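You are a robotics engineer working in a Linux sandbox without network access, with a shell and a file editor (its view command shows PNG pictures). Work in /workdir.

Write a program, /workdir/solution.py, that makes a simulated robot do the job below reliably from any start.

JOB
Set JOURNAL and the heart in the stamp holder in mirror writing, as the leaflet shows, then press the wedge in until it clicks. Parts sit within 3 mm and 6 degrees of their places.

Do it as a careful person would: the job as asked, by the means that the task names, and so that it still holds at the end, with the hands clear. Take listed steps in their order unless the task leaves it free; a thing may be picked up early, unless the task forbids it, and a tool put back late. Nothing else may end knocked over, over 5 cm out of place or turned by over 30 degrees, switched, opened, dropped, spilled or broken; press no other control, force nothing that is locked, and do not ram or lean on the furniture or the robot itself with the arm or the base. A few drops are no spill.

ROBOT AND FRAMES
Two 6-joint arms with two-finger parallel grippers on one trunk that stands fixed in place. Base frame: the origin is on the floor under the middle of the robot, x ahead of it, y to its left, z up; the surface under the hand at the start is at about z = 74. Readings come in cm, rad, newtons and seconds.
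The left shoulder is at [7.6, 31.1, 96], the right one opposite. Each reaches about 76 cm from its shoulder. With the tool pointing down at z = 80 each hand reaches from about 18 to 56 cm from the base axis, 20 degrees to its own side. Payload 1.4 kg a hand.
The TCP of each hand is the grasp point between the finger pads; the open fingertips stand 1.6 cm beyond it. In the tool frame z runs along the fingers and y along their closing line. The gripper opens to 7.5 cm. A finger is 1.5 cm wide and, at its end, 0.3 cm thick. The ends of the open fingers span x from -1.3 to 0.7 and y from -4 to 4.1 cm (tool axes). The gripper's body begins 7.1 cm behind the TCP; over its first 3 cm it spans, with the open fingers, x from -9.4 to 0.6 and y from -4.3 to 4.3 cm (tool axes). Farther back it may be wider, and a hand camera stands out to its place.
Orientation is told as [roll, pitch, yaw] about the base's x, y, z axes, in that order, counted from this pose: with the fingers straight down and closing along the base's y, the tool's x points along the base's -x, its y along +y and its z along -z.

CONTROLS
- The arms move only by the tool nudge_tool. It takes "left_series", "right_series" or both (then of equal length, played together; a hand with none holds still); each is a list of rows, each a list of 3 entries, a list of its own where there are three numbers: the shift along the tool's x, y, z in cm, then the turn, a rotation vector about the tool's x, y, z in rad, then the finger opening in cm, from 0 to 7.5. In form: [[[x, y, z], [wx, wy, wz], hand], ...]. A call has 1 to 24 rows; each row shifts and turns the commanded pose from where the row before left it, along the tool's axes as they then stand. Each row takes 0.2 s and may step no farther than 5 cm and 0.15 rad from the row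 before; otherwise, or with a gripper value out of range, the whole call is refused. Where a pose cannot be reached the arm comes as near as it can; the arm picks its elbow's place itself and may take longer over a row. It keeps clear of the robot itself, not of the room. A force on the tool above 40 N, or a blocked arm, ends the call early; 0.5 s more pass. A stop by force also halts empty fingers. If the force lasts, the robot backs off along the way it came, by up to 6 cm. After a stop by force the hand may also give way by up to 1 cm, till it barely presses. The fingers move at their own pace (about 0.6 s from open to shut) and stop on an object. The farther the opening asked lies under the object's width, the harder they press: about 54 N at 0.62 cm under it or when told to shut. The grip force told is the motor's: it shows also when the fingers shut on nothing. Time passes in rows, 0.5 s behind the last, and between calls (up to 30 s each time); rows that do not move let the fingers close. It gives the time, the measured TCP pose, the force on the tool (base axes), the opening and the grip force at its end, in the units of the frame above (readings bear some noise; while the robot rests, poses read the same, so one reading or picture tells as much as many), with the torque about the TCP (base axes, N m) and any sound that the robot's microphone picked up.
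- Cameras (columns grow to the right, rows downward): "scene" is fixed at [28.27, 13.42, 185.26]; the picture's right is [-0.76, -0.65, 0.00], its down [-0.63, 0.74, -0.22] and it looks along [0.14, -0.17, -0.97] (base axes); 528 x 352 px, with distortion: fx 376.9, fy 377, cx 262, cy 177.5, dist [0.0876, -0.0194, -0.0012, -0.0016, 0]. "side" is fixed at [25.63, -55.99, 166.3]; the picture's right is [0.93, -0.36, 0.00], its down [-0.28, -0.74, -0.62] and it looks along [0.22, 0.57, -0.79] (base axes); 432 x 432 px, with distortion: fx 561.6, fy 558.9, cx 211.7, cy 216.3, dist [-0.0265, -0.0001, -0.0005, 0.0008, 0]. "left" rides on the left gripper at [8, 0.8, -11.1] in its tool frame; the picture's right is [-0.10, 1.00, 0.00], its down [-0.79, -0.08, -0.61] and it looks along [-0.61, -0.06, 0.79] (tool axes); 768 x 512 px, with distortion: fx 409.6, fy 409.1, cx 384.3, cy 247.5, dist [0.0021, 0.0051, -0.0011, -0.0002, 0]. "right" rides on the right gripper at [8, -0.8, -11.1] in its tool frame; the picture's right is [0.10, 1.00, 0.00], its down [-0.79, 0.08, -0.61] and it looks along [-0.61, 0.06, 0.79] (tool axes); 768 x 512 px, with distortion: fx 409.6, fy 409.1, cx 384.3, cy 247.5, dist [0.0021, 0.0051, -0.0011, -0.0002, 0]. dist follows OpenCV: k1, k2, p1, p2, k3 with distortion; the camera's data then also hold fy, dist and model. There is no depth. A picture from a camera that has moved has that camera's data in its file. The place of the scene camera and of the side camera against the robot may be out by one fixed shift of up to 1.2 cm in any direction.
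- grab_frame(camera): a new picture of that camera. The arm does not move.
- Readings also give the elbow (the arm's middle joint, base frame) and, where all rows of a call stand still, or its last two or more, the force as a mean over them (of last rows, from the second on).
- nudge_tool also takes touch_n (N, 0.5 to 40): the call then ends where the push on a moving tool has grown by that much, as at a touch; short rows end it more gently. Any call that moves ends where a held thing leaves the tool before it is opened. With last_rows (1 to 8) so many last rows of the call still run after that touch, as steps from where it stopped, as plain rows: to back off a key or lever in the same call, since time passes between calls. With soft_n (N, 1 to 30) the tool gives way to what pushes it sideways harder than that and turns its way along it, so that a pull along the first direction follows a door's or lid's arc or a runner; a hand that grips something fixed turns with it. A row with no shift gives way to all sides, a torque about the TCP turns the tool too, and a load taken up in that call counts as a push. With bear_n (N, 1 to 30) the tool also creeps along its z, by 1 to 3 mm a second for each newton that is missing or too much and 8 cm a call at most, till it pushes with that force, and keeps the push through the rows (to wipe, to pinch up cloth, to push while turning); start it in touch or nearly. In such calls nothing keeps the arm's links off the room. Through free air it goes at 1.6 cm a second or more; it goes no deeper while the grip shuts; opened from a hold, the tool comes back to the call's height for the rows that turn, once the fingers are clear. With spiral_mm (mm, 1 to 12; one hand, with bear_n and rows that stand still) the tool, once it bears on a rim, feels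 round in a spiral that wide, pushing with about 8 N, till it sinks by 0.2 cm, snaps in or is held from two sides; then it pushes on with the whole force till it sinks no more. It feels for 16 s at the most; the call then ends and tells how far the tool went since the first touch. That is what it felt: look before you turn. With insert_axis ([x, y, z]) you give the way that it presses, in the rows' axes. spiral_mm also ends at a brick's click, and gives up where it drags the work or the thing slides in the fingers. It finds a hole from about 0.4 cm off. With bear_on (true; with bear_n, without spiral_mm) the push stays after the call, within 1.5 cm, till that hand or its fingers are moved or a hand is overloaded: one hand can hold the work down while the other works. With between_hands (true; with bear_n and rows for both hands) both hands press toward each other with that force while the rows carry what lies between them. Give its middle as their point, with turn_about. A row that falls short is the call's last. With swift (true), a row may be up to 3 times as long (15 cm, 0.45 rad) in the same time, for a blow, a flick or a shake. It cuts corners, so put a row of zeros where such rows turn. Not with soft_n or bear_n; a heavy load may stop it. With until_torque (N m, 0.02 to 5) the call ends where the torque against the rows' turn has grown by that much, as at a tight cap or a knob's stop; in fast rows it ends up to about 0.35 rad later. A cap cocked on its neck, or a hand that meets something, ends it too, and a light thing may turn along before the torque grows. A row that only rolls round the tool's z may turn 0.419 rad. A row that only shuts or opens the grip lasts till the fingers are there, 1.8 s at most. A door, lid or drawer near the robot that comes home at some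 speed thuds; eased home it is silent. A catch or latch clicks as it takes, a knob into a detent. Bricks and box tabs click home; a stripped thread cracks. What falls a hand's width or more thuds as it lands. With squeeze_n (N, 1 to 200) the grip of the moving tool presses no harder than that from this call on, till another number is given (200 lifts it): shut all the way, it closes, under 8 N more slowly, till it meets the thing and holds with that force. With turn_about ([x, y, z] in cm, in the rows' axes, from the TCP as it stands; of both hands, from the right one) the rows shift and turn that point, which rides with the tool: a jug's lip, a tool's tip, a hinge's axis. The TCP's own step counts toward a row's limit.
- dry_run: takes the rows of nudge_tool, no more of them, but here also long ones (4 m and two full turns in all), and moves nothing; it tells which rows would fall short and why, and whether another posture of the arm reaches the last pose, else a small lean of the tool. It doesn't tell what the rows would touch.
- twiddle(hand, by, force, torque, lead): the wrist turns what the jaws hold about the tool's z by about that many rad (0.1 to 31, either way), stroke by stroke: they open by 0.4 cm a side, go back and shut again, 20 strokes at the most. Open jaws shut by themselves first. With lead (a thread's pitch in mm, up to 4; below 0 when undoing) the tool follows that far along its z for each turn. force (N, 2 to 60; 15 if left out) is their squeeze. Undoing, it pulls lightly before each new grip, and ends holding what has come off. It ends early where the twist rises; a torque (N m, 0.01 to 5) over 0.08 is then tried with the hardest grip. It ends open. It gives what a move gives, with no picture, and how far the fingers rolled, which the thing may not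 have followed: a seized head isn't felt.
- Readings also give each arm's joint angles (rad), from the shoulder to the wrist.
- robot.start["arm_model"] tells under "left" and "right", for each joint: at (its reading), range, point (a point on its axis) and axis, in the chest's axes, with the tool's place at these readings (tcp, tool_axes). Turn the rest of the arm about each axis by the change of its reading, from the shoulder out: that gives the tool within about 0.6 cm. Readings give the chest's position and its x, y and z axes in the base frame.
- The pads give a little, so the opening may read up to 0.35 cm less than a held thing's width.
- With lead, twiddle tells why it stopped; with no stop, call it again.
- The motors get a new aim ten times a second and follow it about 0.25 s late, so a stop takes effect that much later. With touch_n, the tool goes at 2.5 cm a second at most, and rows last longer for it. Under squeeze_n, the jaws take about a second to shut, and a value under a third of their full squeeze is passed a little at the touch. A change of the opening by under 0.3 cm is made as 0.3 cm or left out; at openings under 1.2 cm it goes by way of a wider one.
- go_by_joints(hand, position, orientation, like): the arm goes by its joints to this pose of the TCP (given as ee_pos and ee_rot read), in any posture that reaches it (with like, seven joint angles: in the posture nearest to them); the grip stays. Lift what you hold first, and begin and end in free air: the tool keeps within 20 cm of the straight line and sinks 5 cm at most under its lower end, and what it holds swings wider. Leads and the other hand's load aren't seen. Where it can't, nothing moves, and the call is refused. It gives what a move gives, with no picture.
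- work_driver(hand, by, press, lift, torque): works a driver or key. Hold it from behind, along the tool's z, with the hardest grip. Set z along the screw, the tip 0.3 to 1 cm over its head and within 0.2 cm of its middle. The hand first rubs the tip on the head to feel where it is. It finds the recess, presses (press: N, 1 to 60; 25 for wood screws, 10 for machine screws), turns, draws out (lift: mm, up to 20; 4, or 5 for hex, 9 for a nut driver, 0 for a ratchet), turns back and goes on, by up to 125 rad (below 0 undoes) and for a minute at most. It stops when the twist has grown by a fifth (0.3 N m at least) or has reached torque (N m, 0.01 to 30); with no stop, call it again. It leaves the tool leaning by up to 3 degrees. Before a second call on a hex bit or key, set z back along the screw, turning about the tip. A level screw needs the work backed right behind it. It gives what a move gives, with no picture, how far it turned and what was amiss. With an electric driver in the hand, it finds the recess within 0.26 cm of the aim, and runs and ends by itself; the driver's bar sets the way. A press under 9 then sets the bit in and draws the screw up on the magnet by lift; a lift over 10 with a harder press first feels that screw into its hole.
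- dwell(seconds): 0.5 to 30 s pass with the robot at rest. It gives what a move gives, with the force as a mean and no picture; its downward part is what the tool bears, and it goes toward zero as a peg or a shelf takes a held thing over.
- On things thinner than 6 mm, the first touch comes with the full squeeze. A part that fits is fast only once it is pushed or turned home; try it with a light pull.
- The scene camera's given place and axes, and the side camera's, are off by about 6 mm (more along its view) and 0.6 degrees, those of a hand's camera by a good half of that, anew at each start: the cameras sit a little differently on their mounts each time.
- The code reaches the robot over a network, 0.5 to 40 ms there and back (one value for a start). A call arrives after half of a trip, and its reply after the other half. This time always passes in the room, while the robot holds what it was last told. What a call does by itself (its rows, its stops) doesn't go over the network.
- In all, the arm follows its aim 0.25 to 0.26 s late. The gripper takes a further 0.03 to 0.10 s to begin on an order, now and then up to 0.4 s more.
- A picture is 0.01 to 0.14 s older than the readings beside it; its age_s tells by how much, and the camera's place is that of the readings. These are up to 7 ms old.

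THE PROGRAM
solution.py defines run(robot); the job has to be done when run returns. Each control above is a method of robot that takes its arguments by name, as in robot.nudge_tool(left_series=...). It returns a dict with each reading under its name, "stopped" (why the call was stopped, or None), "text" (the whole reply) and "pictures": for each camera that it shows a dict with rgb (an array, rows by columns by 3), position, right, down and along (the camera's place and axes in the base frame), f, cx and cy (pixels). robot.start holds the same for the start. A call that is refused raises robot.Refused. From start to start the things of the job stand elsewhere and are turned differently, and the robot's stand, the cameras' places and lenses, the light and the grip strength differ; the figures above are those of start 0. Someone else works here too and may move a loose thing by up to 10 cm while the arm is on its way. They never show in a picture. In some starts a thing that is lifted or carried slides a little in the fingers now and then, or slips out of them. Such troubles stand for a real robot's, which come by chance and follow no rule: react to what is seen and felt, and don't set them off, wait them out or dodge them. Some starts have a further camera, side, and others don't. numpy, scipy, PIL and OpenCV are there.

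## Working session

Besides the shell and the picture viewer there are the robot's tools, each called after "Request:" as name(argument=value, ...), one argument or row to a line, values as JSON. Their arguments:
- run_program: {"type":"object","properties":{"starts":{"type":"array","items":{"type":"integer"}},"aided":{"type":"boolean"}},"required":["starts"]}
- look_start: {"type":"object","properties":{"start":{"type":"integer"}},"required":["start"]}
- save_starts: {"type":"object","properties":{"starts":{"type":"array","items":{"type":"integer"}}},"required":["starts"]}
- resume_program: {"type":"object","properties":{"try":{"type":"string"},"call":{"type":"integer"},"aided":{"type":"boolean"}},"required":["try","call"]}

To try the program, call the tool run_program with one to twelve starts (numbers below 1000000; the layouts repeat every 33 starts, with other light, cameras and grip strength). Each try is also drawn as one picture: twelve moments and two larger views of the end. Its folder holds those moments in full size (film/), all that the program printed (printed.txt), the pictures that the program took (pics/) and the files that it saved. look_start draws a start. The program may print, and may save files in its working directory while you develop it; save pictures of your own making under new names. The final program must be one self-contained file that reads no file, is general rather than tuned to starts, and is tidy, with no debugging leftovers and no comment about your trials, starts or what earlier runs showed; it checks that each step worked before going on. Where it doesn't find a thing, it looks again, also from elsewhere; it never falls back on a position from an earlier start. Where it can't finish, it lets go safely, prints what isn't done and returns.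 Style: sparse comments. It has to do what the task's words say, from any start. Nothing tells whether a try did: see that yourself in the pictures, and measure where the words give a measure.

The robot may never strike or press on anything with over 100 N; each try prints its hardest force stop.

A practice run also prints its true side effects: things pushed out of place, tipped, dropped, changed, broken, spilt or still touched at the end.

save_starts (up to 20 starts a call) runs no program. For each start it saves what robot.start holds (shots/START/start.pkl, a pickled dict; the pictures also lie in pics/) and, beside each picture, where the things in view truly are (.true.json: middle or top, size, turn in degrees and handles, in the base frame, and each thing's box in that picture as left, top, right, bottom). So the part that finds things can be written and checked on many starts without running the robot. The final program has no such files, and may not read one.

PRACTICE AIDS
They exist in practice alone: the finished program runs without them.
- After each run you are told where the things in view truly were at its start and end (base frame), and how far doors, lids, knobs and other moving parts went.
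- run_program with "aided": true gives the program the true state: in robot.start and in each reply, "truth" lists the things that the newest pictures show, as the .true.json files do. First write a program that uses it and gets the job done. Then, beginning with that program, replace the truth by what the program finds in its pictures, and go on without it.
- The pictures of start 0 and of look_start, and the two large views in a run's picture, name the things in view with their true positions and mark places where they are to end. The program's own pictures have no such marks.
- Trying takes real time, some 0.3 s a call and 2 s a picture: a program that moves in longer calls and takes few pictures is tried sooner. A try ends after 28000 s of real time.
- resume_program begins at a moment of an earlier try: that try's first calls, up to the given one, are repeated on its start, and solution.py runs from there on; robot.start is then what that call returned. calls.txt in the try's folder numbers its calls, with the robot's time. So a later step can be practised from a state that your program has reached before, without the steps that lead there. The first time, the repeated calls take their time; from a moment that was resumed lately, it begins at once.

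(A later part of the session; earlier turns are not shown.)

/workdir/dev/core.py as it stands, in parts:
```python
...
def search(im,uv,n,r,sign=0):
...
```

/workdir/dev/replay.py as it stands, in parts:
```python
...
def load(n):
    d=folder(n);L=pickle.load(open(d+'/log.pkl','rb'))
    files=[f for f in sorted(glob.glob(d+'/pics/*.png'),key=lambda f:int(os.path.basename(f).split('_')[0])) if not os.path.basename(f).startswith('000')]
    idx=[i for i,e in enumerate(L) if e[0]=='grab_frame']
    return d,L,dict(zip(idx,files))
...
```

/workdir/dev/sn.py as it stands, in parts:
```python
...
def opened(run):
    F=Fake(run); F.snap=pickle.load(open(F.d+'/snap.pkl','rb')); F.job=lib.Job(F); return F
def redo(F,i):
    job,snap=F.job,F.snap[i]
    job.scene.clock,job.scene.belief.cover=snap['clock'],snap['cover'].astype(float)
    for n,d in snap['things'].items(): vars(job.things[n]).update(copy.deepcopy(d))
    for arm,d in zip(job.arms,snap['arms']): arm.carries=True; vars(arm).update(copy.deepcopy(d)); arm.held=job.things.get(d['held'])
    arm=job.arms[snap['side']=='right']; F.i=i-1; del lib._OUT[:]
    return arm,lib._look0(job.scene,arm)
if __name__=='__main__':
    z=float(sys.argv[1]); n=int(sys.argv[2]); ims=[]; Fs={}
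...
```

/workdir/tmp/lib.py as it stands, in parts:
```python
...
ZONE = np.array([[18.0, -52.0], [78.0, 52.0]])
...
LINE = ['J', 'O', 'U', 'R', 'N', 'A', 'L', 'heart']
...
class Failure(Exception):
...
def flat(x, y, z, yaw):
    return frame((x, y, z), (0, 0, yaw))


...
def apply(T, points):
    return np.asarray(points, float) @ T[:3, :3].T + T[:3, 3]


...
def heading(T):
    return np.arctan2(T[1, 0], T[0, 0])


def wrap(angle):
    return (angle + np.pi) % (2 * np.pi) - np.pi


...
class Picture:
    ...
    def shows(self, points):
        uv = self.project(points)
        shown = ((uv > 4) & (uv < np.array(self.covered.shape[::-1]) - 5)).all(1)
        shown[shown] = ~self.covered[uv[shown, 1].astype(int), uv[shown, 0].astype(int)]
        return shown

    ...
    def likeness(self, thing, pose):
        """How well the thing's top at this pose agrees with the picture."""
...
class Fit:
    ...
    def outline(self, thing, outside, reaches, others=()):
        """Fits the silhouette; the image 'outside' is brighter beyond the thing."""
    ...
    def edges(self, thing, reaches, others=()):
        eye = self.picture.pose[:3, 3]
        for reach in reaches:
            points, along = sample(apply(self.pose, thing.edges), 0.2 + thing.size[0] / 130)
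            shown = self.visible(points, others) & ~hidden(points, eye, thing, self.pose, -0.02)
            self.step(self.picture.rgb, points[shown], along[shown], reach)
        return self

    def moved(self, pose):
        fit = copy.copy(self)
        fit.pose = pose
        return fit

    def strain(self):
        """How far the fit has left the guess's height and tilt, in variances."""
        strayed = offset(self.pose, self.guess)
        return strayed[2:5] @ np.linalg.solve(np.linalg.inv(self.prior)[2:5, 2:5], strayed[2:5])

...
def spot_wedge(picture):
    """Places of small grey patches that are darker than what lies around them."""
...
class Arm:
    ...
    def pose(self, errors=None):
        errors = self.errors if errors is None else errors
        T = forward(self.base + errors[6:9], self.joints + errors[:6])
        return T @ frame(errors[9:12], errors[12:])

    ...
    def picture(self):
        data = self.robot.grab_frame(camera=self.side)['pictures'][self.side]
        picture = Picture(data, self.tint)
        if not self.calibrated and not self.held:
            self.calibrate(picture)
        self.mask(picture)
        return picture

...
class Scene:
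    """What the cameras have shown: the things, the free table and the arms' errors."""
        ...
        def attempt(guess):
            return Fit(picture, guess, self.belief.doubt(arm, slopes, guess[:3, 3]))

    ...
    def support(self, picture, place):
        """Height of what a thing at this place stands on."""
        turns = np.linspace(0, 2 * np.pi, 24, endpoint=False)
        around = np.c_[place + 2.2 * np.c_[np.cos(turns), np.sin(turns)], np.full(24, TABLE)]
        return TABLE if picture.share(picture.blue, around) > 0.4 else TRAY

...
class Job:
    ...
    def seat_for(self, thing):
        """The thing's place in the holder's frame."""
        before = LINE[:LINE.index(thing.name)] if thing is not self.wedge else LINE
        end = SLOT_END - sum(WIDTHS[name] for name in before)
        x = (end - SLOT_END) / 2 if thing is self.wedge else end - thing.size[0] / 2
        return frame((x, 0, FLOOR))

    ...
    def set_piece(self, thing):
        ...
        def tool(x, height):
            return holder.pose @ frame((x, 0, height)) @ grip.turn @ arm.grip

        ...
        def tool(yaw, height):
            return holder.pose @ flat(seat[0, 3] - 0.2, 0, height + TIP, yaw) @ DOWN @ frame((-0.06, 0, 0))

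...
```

```bash
cd /workdir; f(){ grep -v -e ends -e rough -e like runs/016_start$1/dbg.txt | awk -v a=$2 -v b=$3 '$1>=a && $1<=b' | sed 's/ w \[.*//' | cut -c1-130; }; f 2 0 184 | grep -E 'PICK|PUT|find'; echo == 24; f 24 335 375; python dev/sn.py 2.4 4 016_start24:328:304,120,464,290 016_start24:334 016_start24:341 016_start24:344 016_start24:351 016_start24:372 016_start19:291:304,40,464,210 016_start19:293:304,40,464,210 >/dev/null
```

```text
 16 PICK holder right [54.87 -7.28 73.99] -1.58 tilt 0.35 span 3.64 at [ 0.44 -0.    2.36]
 24 PUT holder [28.  0. 74.] -1.57
 32 PICK J left [41.56 19.18 74.4 ] -2.26 tilt 0.00 span 1.80 at [-0.6   0.    3.09]
 58 PICK O left [36.87 23.27 74.39] -2.22 tilt 0.00 span 1.80 at [-0.34  0.    3.09]
 81 find O [28.35 -6.23]
 86 PICK U right [ 40.31 -15.91  74.43] -1.79 tilt 0.00 span 1.80 at [-0.01  0.    3.09]
111 PICK R right [ 46.17 -17.29  74.38] -1.80 tilt 0.00 span 1.80 at [0.01 0.   3.09]
134 PICK N left [40.36 27.58 74.46] -2.23 tilt 0.00 span 1.68 at [-0.  -0.1  2.8]
143 PUT N [35. 10. 74.] 2.62
152 PICK N right [34.77  9.66 74.  ] 2.61 tilt 0.00 span 1.80 at [0.04 0.   3.09]
== 24
336   lower 1.65 [-0.01  0.02  0.88] [-1.0, -1.4, 5.2]
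337   lower 1.65 [-0.01  0.02  0.88] [0.4, 0.2, 4.3]
338   lower 1.65 [0.06 0.02 0.89] [-0.8, -1.5, 4.7]
340   hand wedge 0.54 35 [-0.03 -0.   -0.05 -0.   -0.    0.  ]
340  look right ho0.8 J@6.38,0.02 O@4.87,-0.03
340 INSERT wedge [ 3.23 -0.11  4.76] 0.04
342   lower 2.75 [-0.5   0.24  0.84] [1.8, 3.9, 5.2]
344   hand wedge 0.71 35 [-0.   -0.03  0.01 -0.    0.01  0.  ]
344  look right ho0.7 J@6.37,0.02 O@4.86,-0.04
344 INSERT wedge [3.36 0.2  4.57] 0.05
347   lower 2.75 [-0.08 -0.12  0.88] [-0.6, 0.0, 2.6]
349   hand wedge 0.74 35 [ 0.   -0.02  0.04 -0.    0.01 -0.  ]
349  look right ho0.7 J@6.40,0.02 O@4.89,0.03
349 INSERT wedge [3.35 0.07 4.75] 0.05
352   lower 2.75 [-0.53  0.08  0.8 ] [1.7, 2.0, 3.5]
354   hand wedge 0.63 35 [-0.   -0.01  0.01 -0.    0.   -0.  ]
354  look right ho0.8 J@6.42,0.02 O@4.84,-0.03
354 INSERT wedge [3.24 0.08 4.65] 0.05
357   lower 2.75 [-0.13 -0.02  0.04] [-0.9, -0.3, 0.4]
358   hand wedge 0.71 35 [-0.09  0.02  0.07  0.   -0.02 -0.  ]
358  look right ho0.5 A@-1.81,0.01 L@-3.30,-0.04
358   hover [-0.24  0.03  2.73]
362   lower 1.65 [-0.12  0.09  0.8 ] [-0.4, -1.1, 4.5]
363   lower 1.65 [-0.18 -0.01  0.8 ] [0.8, 1.6, 4.9]
364   lower 1.65 [-0.18 -0.01  0.8 ] [1.1, 0.7, 4.5]
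364 PUT wedge [37. 10. 74.] -0.79
367   hand wedge 0.64 36 [ 0.02  0.03  0.03 -0.    0.02  0.  ]
367  look right ho0.8 U@3.38,-0.02 R@1.67,0.00 N@0.02,0.02 A@-1.62,0.05 L@-3.12,-0.00 heart@-5.10,0.02
372  look right E0.6 we0.8 Traceback (most recent call last):
  File "/workdir/dev/sn.py", line 17, in <module>
    r,i,*c=a.split(':'); F=Fs[r]=Fs.get(r) or opened(r); arm,p=redo(F,int(i))
                                                               ~~~~^^^^^^^^^^
  File "/workdir/dev/sn.py", line 8, in redo
    job,snap=F.job,F.snap[i]
                   ~~~~~~^^^
KeyError: 341
```

```bash
cd /workdir; python dev/sn.py 2.4 4 016_start24:328:304,120,464,290 016_start24:334 016_start24:340:304,170,464,340 016_start24:358:304,120,464,290 016_start24:367:304,120,464,290 016_start24:372:304,40,464,210 016_start19:291:304,40,464,210 016_start19:293:304,40,464,210 >/dev/null; grep -E '^3(19|34|58) ' runs/016_start24/dbg.txt
```

```text
319    holder 0.62 129 ends 22 23 True
319  look right ho0.6 A@-1.64,0.03 L@-3.16,-0.02 heart@-4.67,0.00 w [0.   0.   0.01]
319 PICK wedge right [ 52.88 -32.16  74.41] 1.11 tilt 0.00 span 1.80 at [ 0.1  -0.    2.99]
334   like 0.79 0.10 0.76
334   hand wedge 0.53 36 [-0.06 -0.01  0.1  -0.   -0.    0.  ]
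334    holder 0.53 89 ends 0 0 True
334  look right ho0.5 A@-1.81,0.03 L@-3.30,-0.02 w [-0.   -0.    0.01]
334   hover [0.02 0.02 2.56]
358   like 0.81 0.07 0.79
358   hand wedge 0.71 35 [-0.09  0.02  0.07  0.   -0.02 -0.  ]
358    holder 0.52 89 ends 0 0 True
358  look right ho0.5 A@-1.81,0.01 L@-3.30,-0.04 w [-0.   -0.02  0.  ]
358   hover [-0.24  0.03  2.73]
```

View /workdir/tmp/a.png

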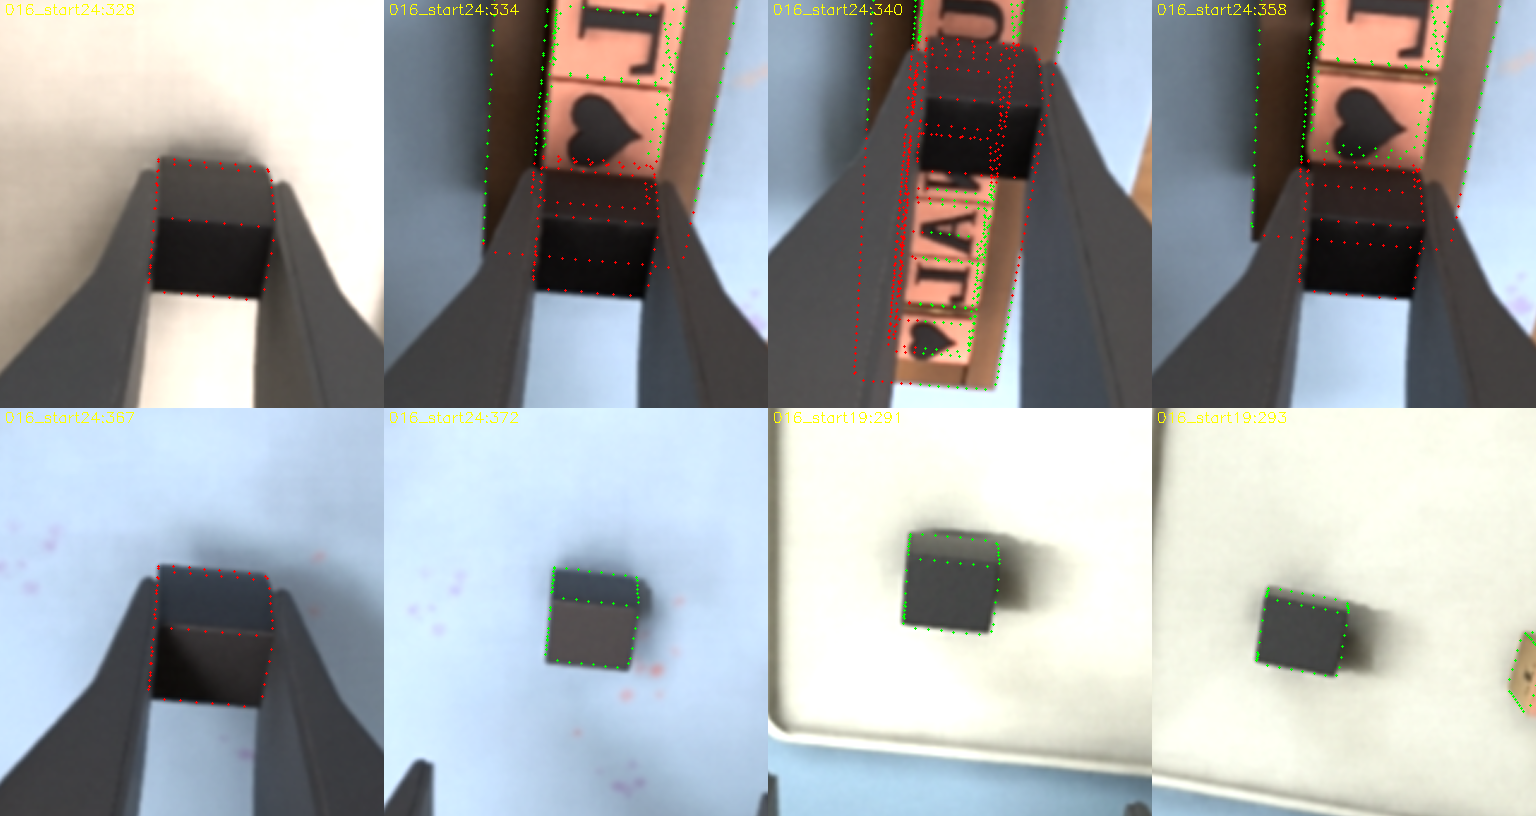

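```bash
cd /workdir; cat > dev/plan.py <<'EOF'
"""offline: can every piece be taken in every layout? (truth poses)"""
import sys; sys.path[:0]=['/workdir/dev','/workdir/tmp']
import lib,pickle,json,glob,numpy as np,time
from lib import *
class R:
    Refused=KeyError
    def __init__(s,k): s.start=pickle.load(open(f'/workdir/shots/{k}/start.pkl','rb'))
    def grab_frame(s,camera): return s.start
def truth(k):
    out={}
    for f in glob.glob(f'/workdir/shots/{k}/pics/*.true.json'):
        for t in json.load(open(f))['things']:
            n=t['name']; n='holder' if 'holder' in n else 'wedge' if 'wedge' in n else 'heart' if 'heart' in n else n.split()[1].upper() if 'letter' in n else n
            out[n]=flat(*t['centre'][:2],t['foot_top_z'][0],np.radians(t['yaw']))
    return out
def make(k):
    job=Job(R(k)); T=truth(k)
    for n,p in T.items():
        if n in job.things: job.things[n].pose=p
    job.scene.free[:]=1
    for n,p in T.items():
        if 'tray' in n:
            c=((apply(p,[[10,7,0],[-10,7,0],[-10,-7,0],[10,-7,0]])[:,:2]-ZONE[0])*2).round().astype(np.int32); cv2.fillConvexPoly(job.scene.free,c,0)
    return job
if __name__=='__main__':
  for k in map(int,sys.argv[1:]) if len(sys.argv)>1 else range(33):
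    job=make(k); log=[]; t0=time.time()
    def pick(thing,grip):
        log.append(f'{thing.name[:2]}:{grip.arm.side[0]}{np.degrees(np.arccos(-grip.tool[2,2])):.0f}'+('e' if grip.span<1.21 and thing is job.holder else '')); grip.arm.held=thing; return True
    def put(arm,pose): arm.held.pose=pose; arm.held=None
    def insert(thing,grip): thing.seat=job.seat_for(thing); thing.pose=job.holder.pose@thing.seat; grip.arm.held=None; log[-1]=log[-1][-2]
    def find(thing): raise Failure('unknown')
    job.pick,job.put,job.insert,job.find=pick,put,insert,find
    for n in LINE+['wedge']:
        try: job.set_piece(job.things[n])
        except Failure as e: log.append(f'FAIL({n} {e})'); job.things[n].seat=job.seat_for(job.things[n])
    print(k,' '.join(log),f'{time.time()-t0:.0f}s',flush=True)
EOF
python dev/plan.py
```

```text
0 ho:l42e J:l20 r O:l11 r r r l l l r r 0s
1 ho:l0 l l r r l l l r r 0s
2 ho:r20 l l r r N:l0 r A:l0 r L:l0 r r r 0s
3 ho:r20 ho:l0 l l r R:r20 r l l l r r 1s
4 ho:r34 l l r r l A:l0 r L:l0 r r r 0s
5 ho:l11 J:l11 r l r R:r11 r l A:l20 l l r r 0s
6 ho:r34 ho:l0 l l r R:r29 r l l l r we:r20 r 1s
7 ho:l34 ho:l0 J:l0 r l r r l A:l11 l l r r 1s
8 ho:r20 l l r r l l l r r 0s
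9 ho:r20 l l r r l l l r r 0s
10 ho:r0 l l r r l l l r r 0s
11 ho:r20 J:l20 l O:l11 r r R:r20 r l l l r r 0s
12 ho:l11 J:l0 r O:l0 r r R:r20 r N:l0 r A:l0 l L:l0 l r r 1s
13 ho:r39 J:l20 l O:l11 r r r l A:l0 l l r r 0s
14 ho:l0 FAIL(J cannot get hold of the J) O:l29 r r r N:l20 r A:l29 l L:l11 r r r 1s
15 ho:r0 J:l34 r O:l20 r r r N:l20 r A:l29 l L:l11 r r r 0s
16 ho:r0 l l r r l l l r r 0s
17 ho:l0 l l r r l l l r r 0s
18 ho:l20 l l r r N:l0 r A:l0 r L:l0 r he:r0 r we:r11 r 0s
19 ho:r20 J:l11 r l U:r0 r R:r29 r l l l r r 0s
20 ho:r34 J:l20 r l r R:r0 r l A:l29 l L:l11 l r r 0s
21 ho:r29 ho:l0 J:l20 l l r R:r11 r l A:l20 l l r r 1s
22 ho:l20 ho:l0 l l r R:r11 r l l l r r 1s
23 ho:l0 l l r r l l l r r 0s
24 ho:r42e J:l20 r l U:r11 r R:r29 r l A:l20 r l he:r11 r r 1s
25 ho:r34e J:l11 r l r r l l l r r 0s
26 ho:r29 ho:l0 l l r r l l l r r 1s
27 ho:r39 ho:l0 l l r r l l l r r 0s
28 ho:r42e l l r r l l l r r 0s
29 ho:r20 l l r r l l l r r 0s
30 ho:r29e ho:r0 l l r r l l l r r 0s
31 ho:l39 J:l0 r l r R:r11 r l l l r r 0s
32 ho:r20 l l U:r11 r R:r20 r N:l0 l A:l0 l L:l0 l r r 0s
```

```bash
cd /workdir; cat > tmp/w.py <<'EOF'
import sys; sys.path[:0]=['/workdir/dev']
from sn import *
from lib import *
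rows=[]
def fw(s,picture,attempt):
    w=s.wedge
    if w.pose is not None and picture.shows(apply(w.pose,w.corners)).all() and np.linalg.norm(w.pose[:3,3]-picture.pose[:3,3])<32:
        bright=np.float32(150*np.exp(np.minimum(picture.light,0.2)))
        res=[]
        for place in spot_wedge(picture):
            foot=s.support(picture,place)
            for yaw in np.arange(6)*np.pi/6:
                f=attempt(flat(*place,foot,yaw)).outline(w,bright,(6,3,2,2)); q=f.quality; st=f.strain(); l=picture.likeness(w,f.pose)
                g=f.moved(f.pose).edges(w,(2,2))
                err=np.linalg.norm(g.pose[:2,3]-w.pose[:2,3]); dy=abs(wrap(2*(heading(g.pose)-heading(w.pose))))/2
                res.append((err<0.5 and dy<0.15,q,g.quality,picture.likeness(w,g.pose),st,err))
        good=[r for r in res if r[0]]; bad=[r for r in res if not r[0]]
        key=lambda r:r[1]+r[2]+r[3]
        print(cur,'n',len(res)//6,'good',np.array(max(good,key=key)[1:5]) if good else None,'bad',np.array(max(bad,key=key)[1:]) if bad else None)
    return None
lib.Scene.find_wedge=fw
for d in sorted(glob.glob('runs/01[56]*')):
    F=opened(d)
    for i in sorted(F.snap):
        W=F.snap[i]['things']['wedge']
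        if W['pose'] is None or W['seat'] is not None or any(a['held']=='wedge' for a in F.snap[i]['arms']) or (d.endswith('19') and i>297) or F.snap[i]['side']=='left': continue
        cur=f'{d[5:]} {i}'; redo(F,i)
EOF
python tmp/w.py > tmp/w.txt; wc -l tmp/w.txt; python - <<'EOF'
import re,numpy as np
G=[];B=[]
for l in open('/workdir/tmp/w.txt'):
    g=re.search(r'good \[(.*?)\]',l); b=re.search(r'bad \[(.*?)\]',l)
    g=np.array(g.group(1).split(),float) if g else None; b=np.array(b.group(1).split(),float) if b else None
    if g is not None: G.append(g)
    if b is not None: B.append(b)
    if g is None or g[0]<0.75 or (b is not None and b[:3].sum()>g[:3].sum()-0.25): print(l.strip())
print(np.percentile(G,[0,10,50],axis=0).round(2),np.percentile(B,[50,90,100],axis=0).round(2))
EOF
```

```text
35 tmp/w.txt
016_start19 270 n 1 good [0.68 0.79 0.88 1.74] bad [0.36 0.56 0.71 0.11 0.12]
016_start19 291 n 1 good [0.61 0.74 0.77 0.27] bad [0.22 0.23 0.55 0.02 0.1 ]
016_start19 293 n 1 good [0.71 0.81 0.81 0.13] bad [0.32 0.34 0.62 0.09 0.05]
016_start19 295 n 1 good [0.61 0.69 0.78 0.31] bad [0.27 0.29 0.57 0.27 0.22]
016_start19 297 n 1 good [0.71 0.78 0.8  0.1 ] bad [0.32 0.42 0.65 0.   0.35]
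016_start25 12 n 1 good None bad [1.   0.83 0.83 1.64 0.55]
016_start25 237 n 3 good [0.21 0.39 0.57 0.  ] bad [0.34 0.29 0.18 0.13 0.61]
016_start6 14 n 1 good None bad [0.84 0.77 0.7  0.9  0.53]
[[0.21 0.39 0.49 0.  ]
 [0.69 0.71 0.64 0.16]
 [0.88 0.84 0.77 1.25]] [[0.37 0.34 0.6  0.17 0.22]
 [0.54 0.62 0.71 0.9  0.54]
 [1.   0.83 0.83 1.9  0.65]]
```

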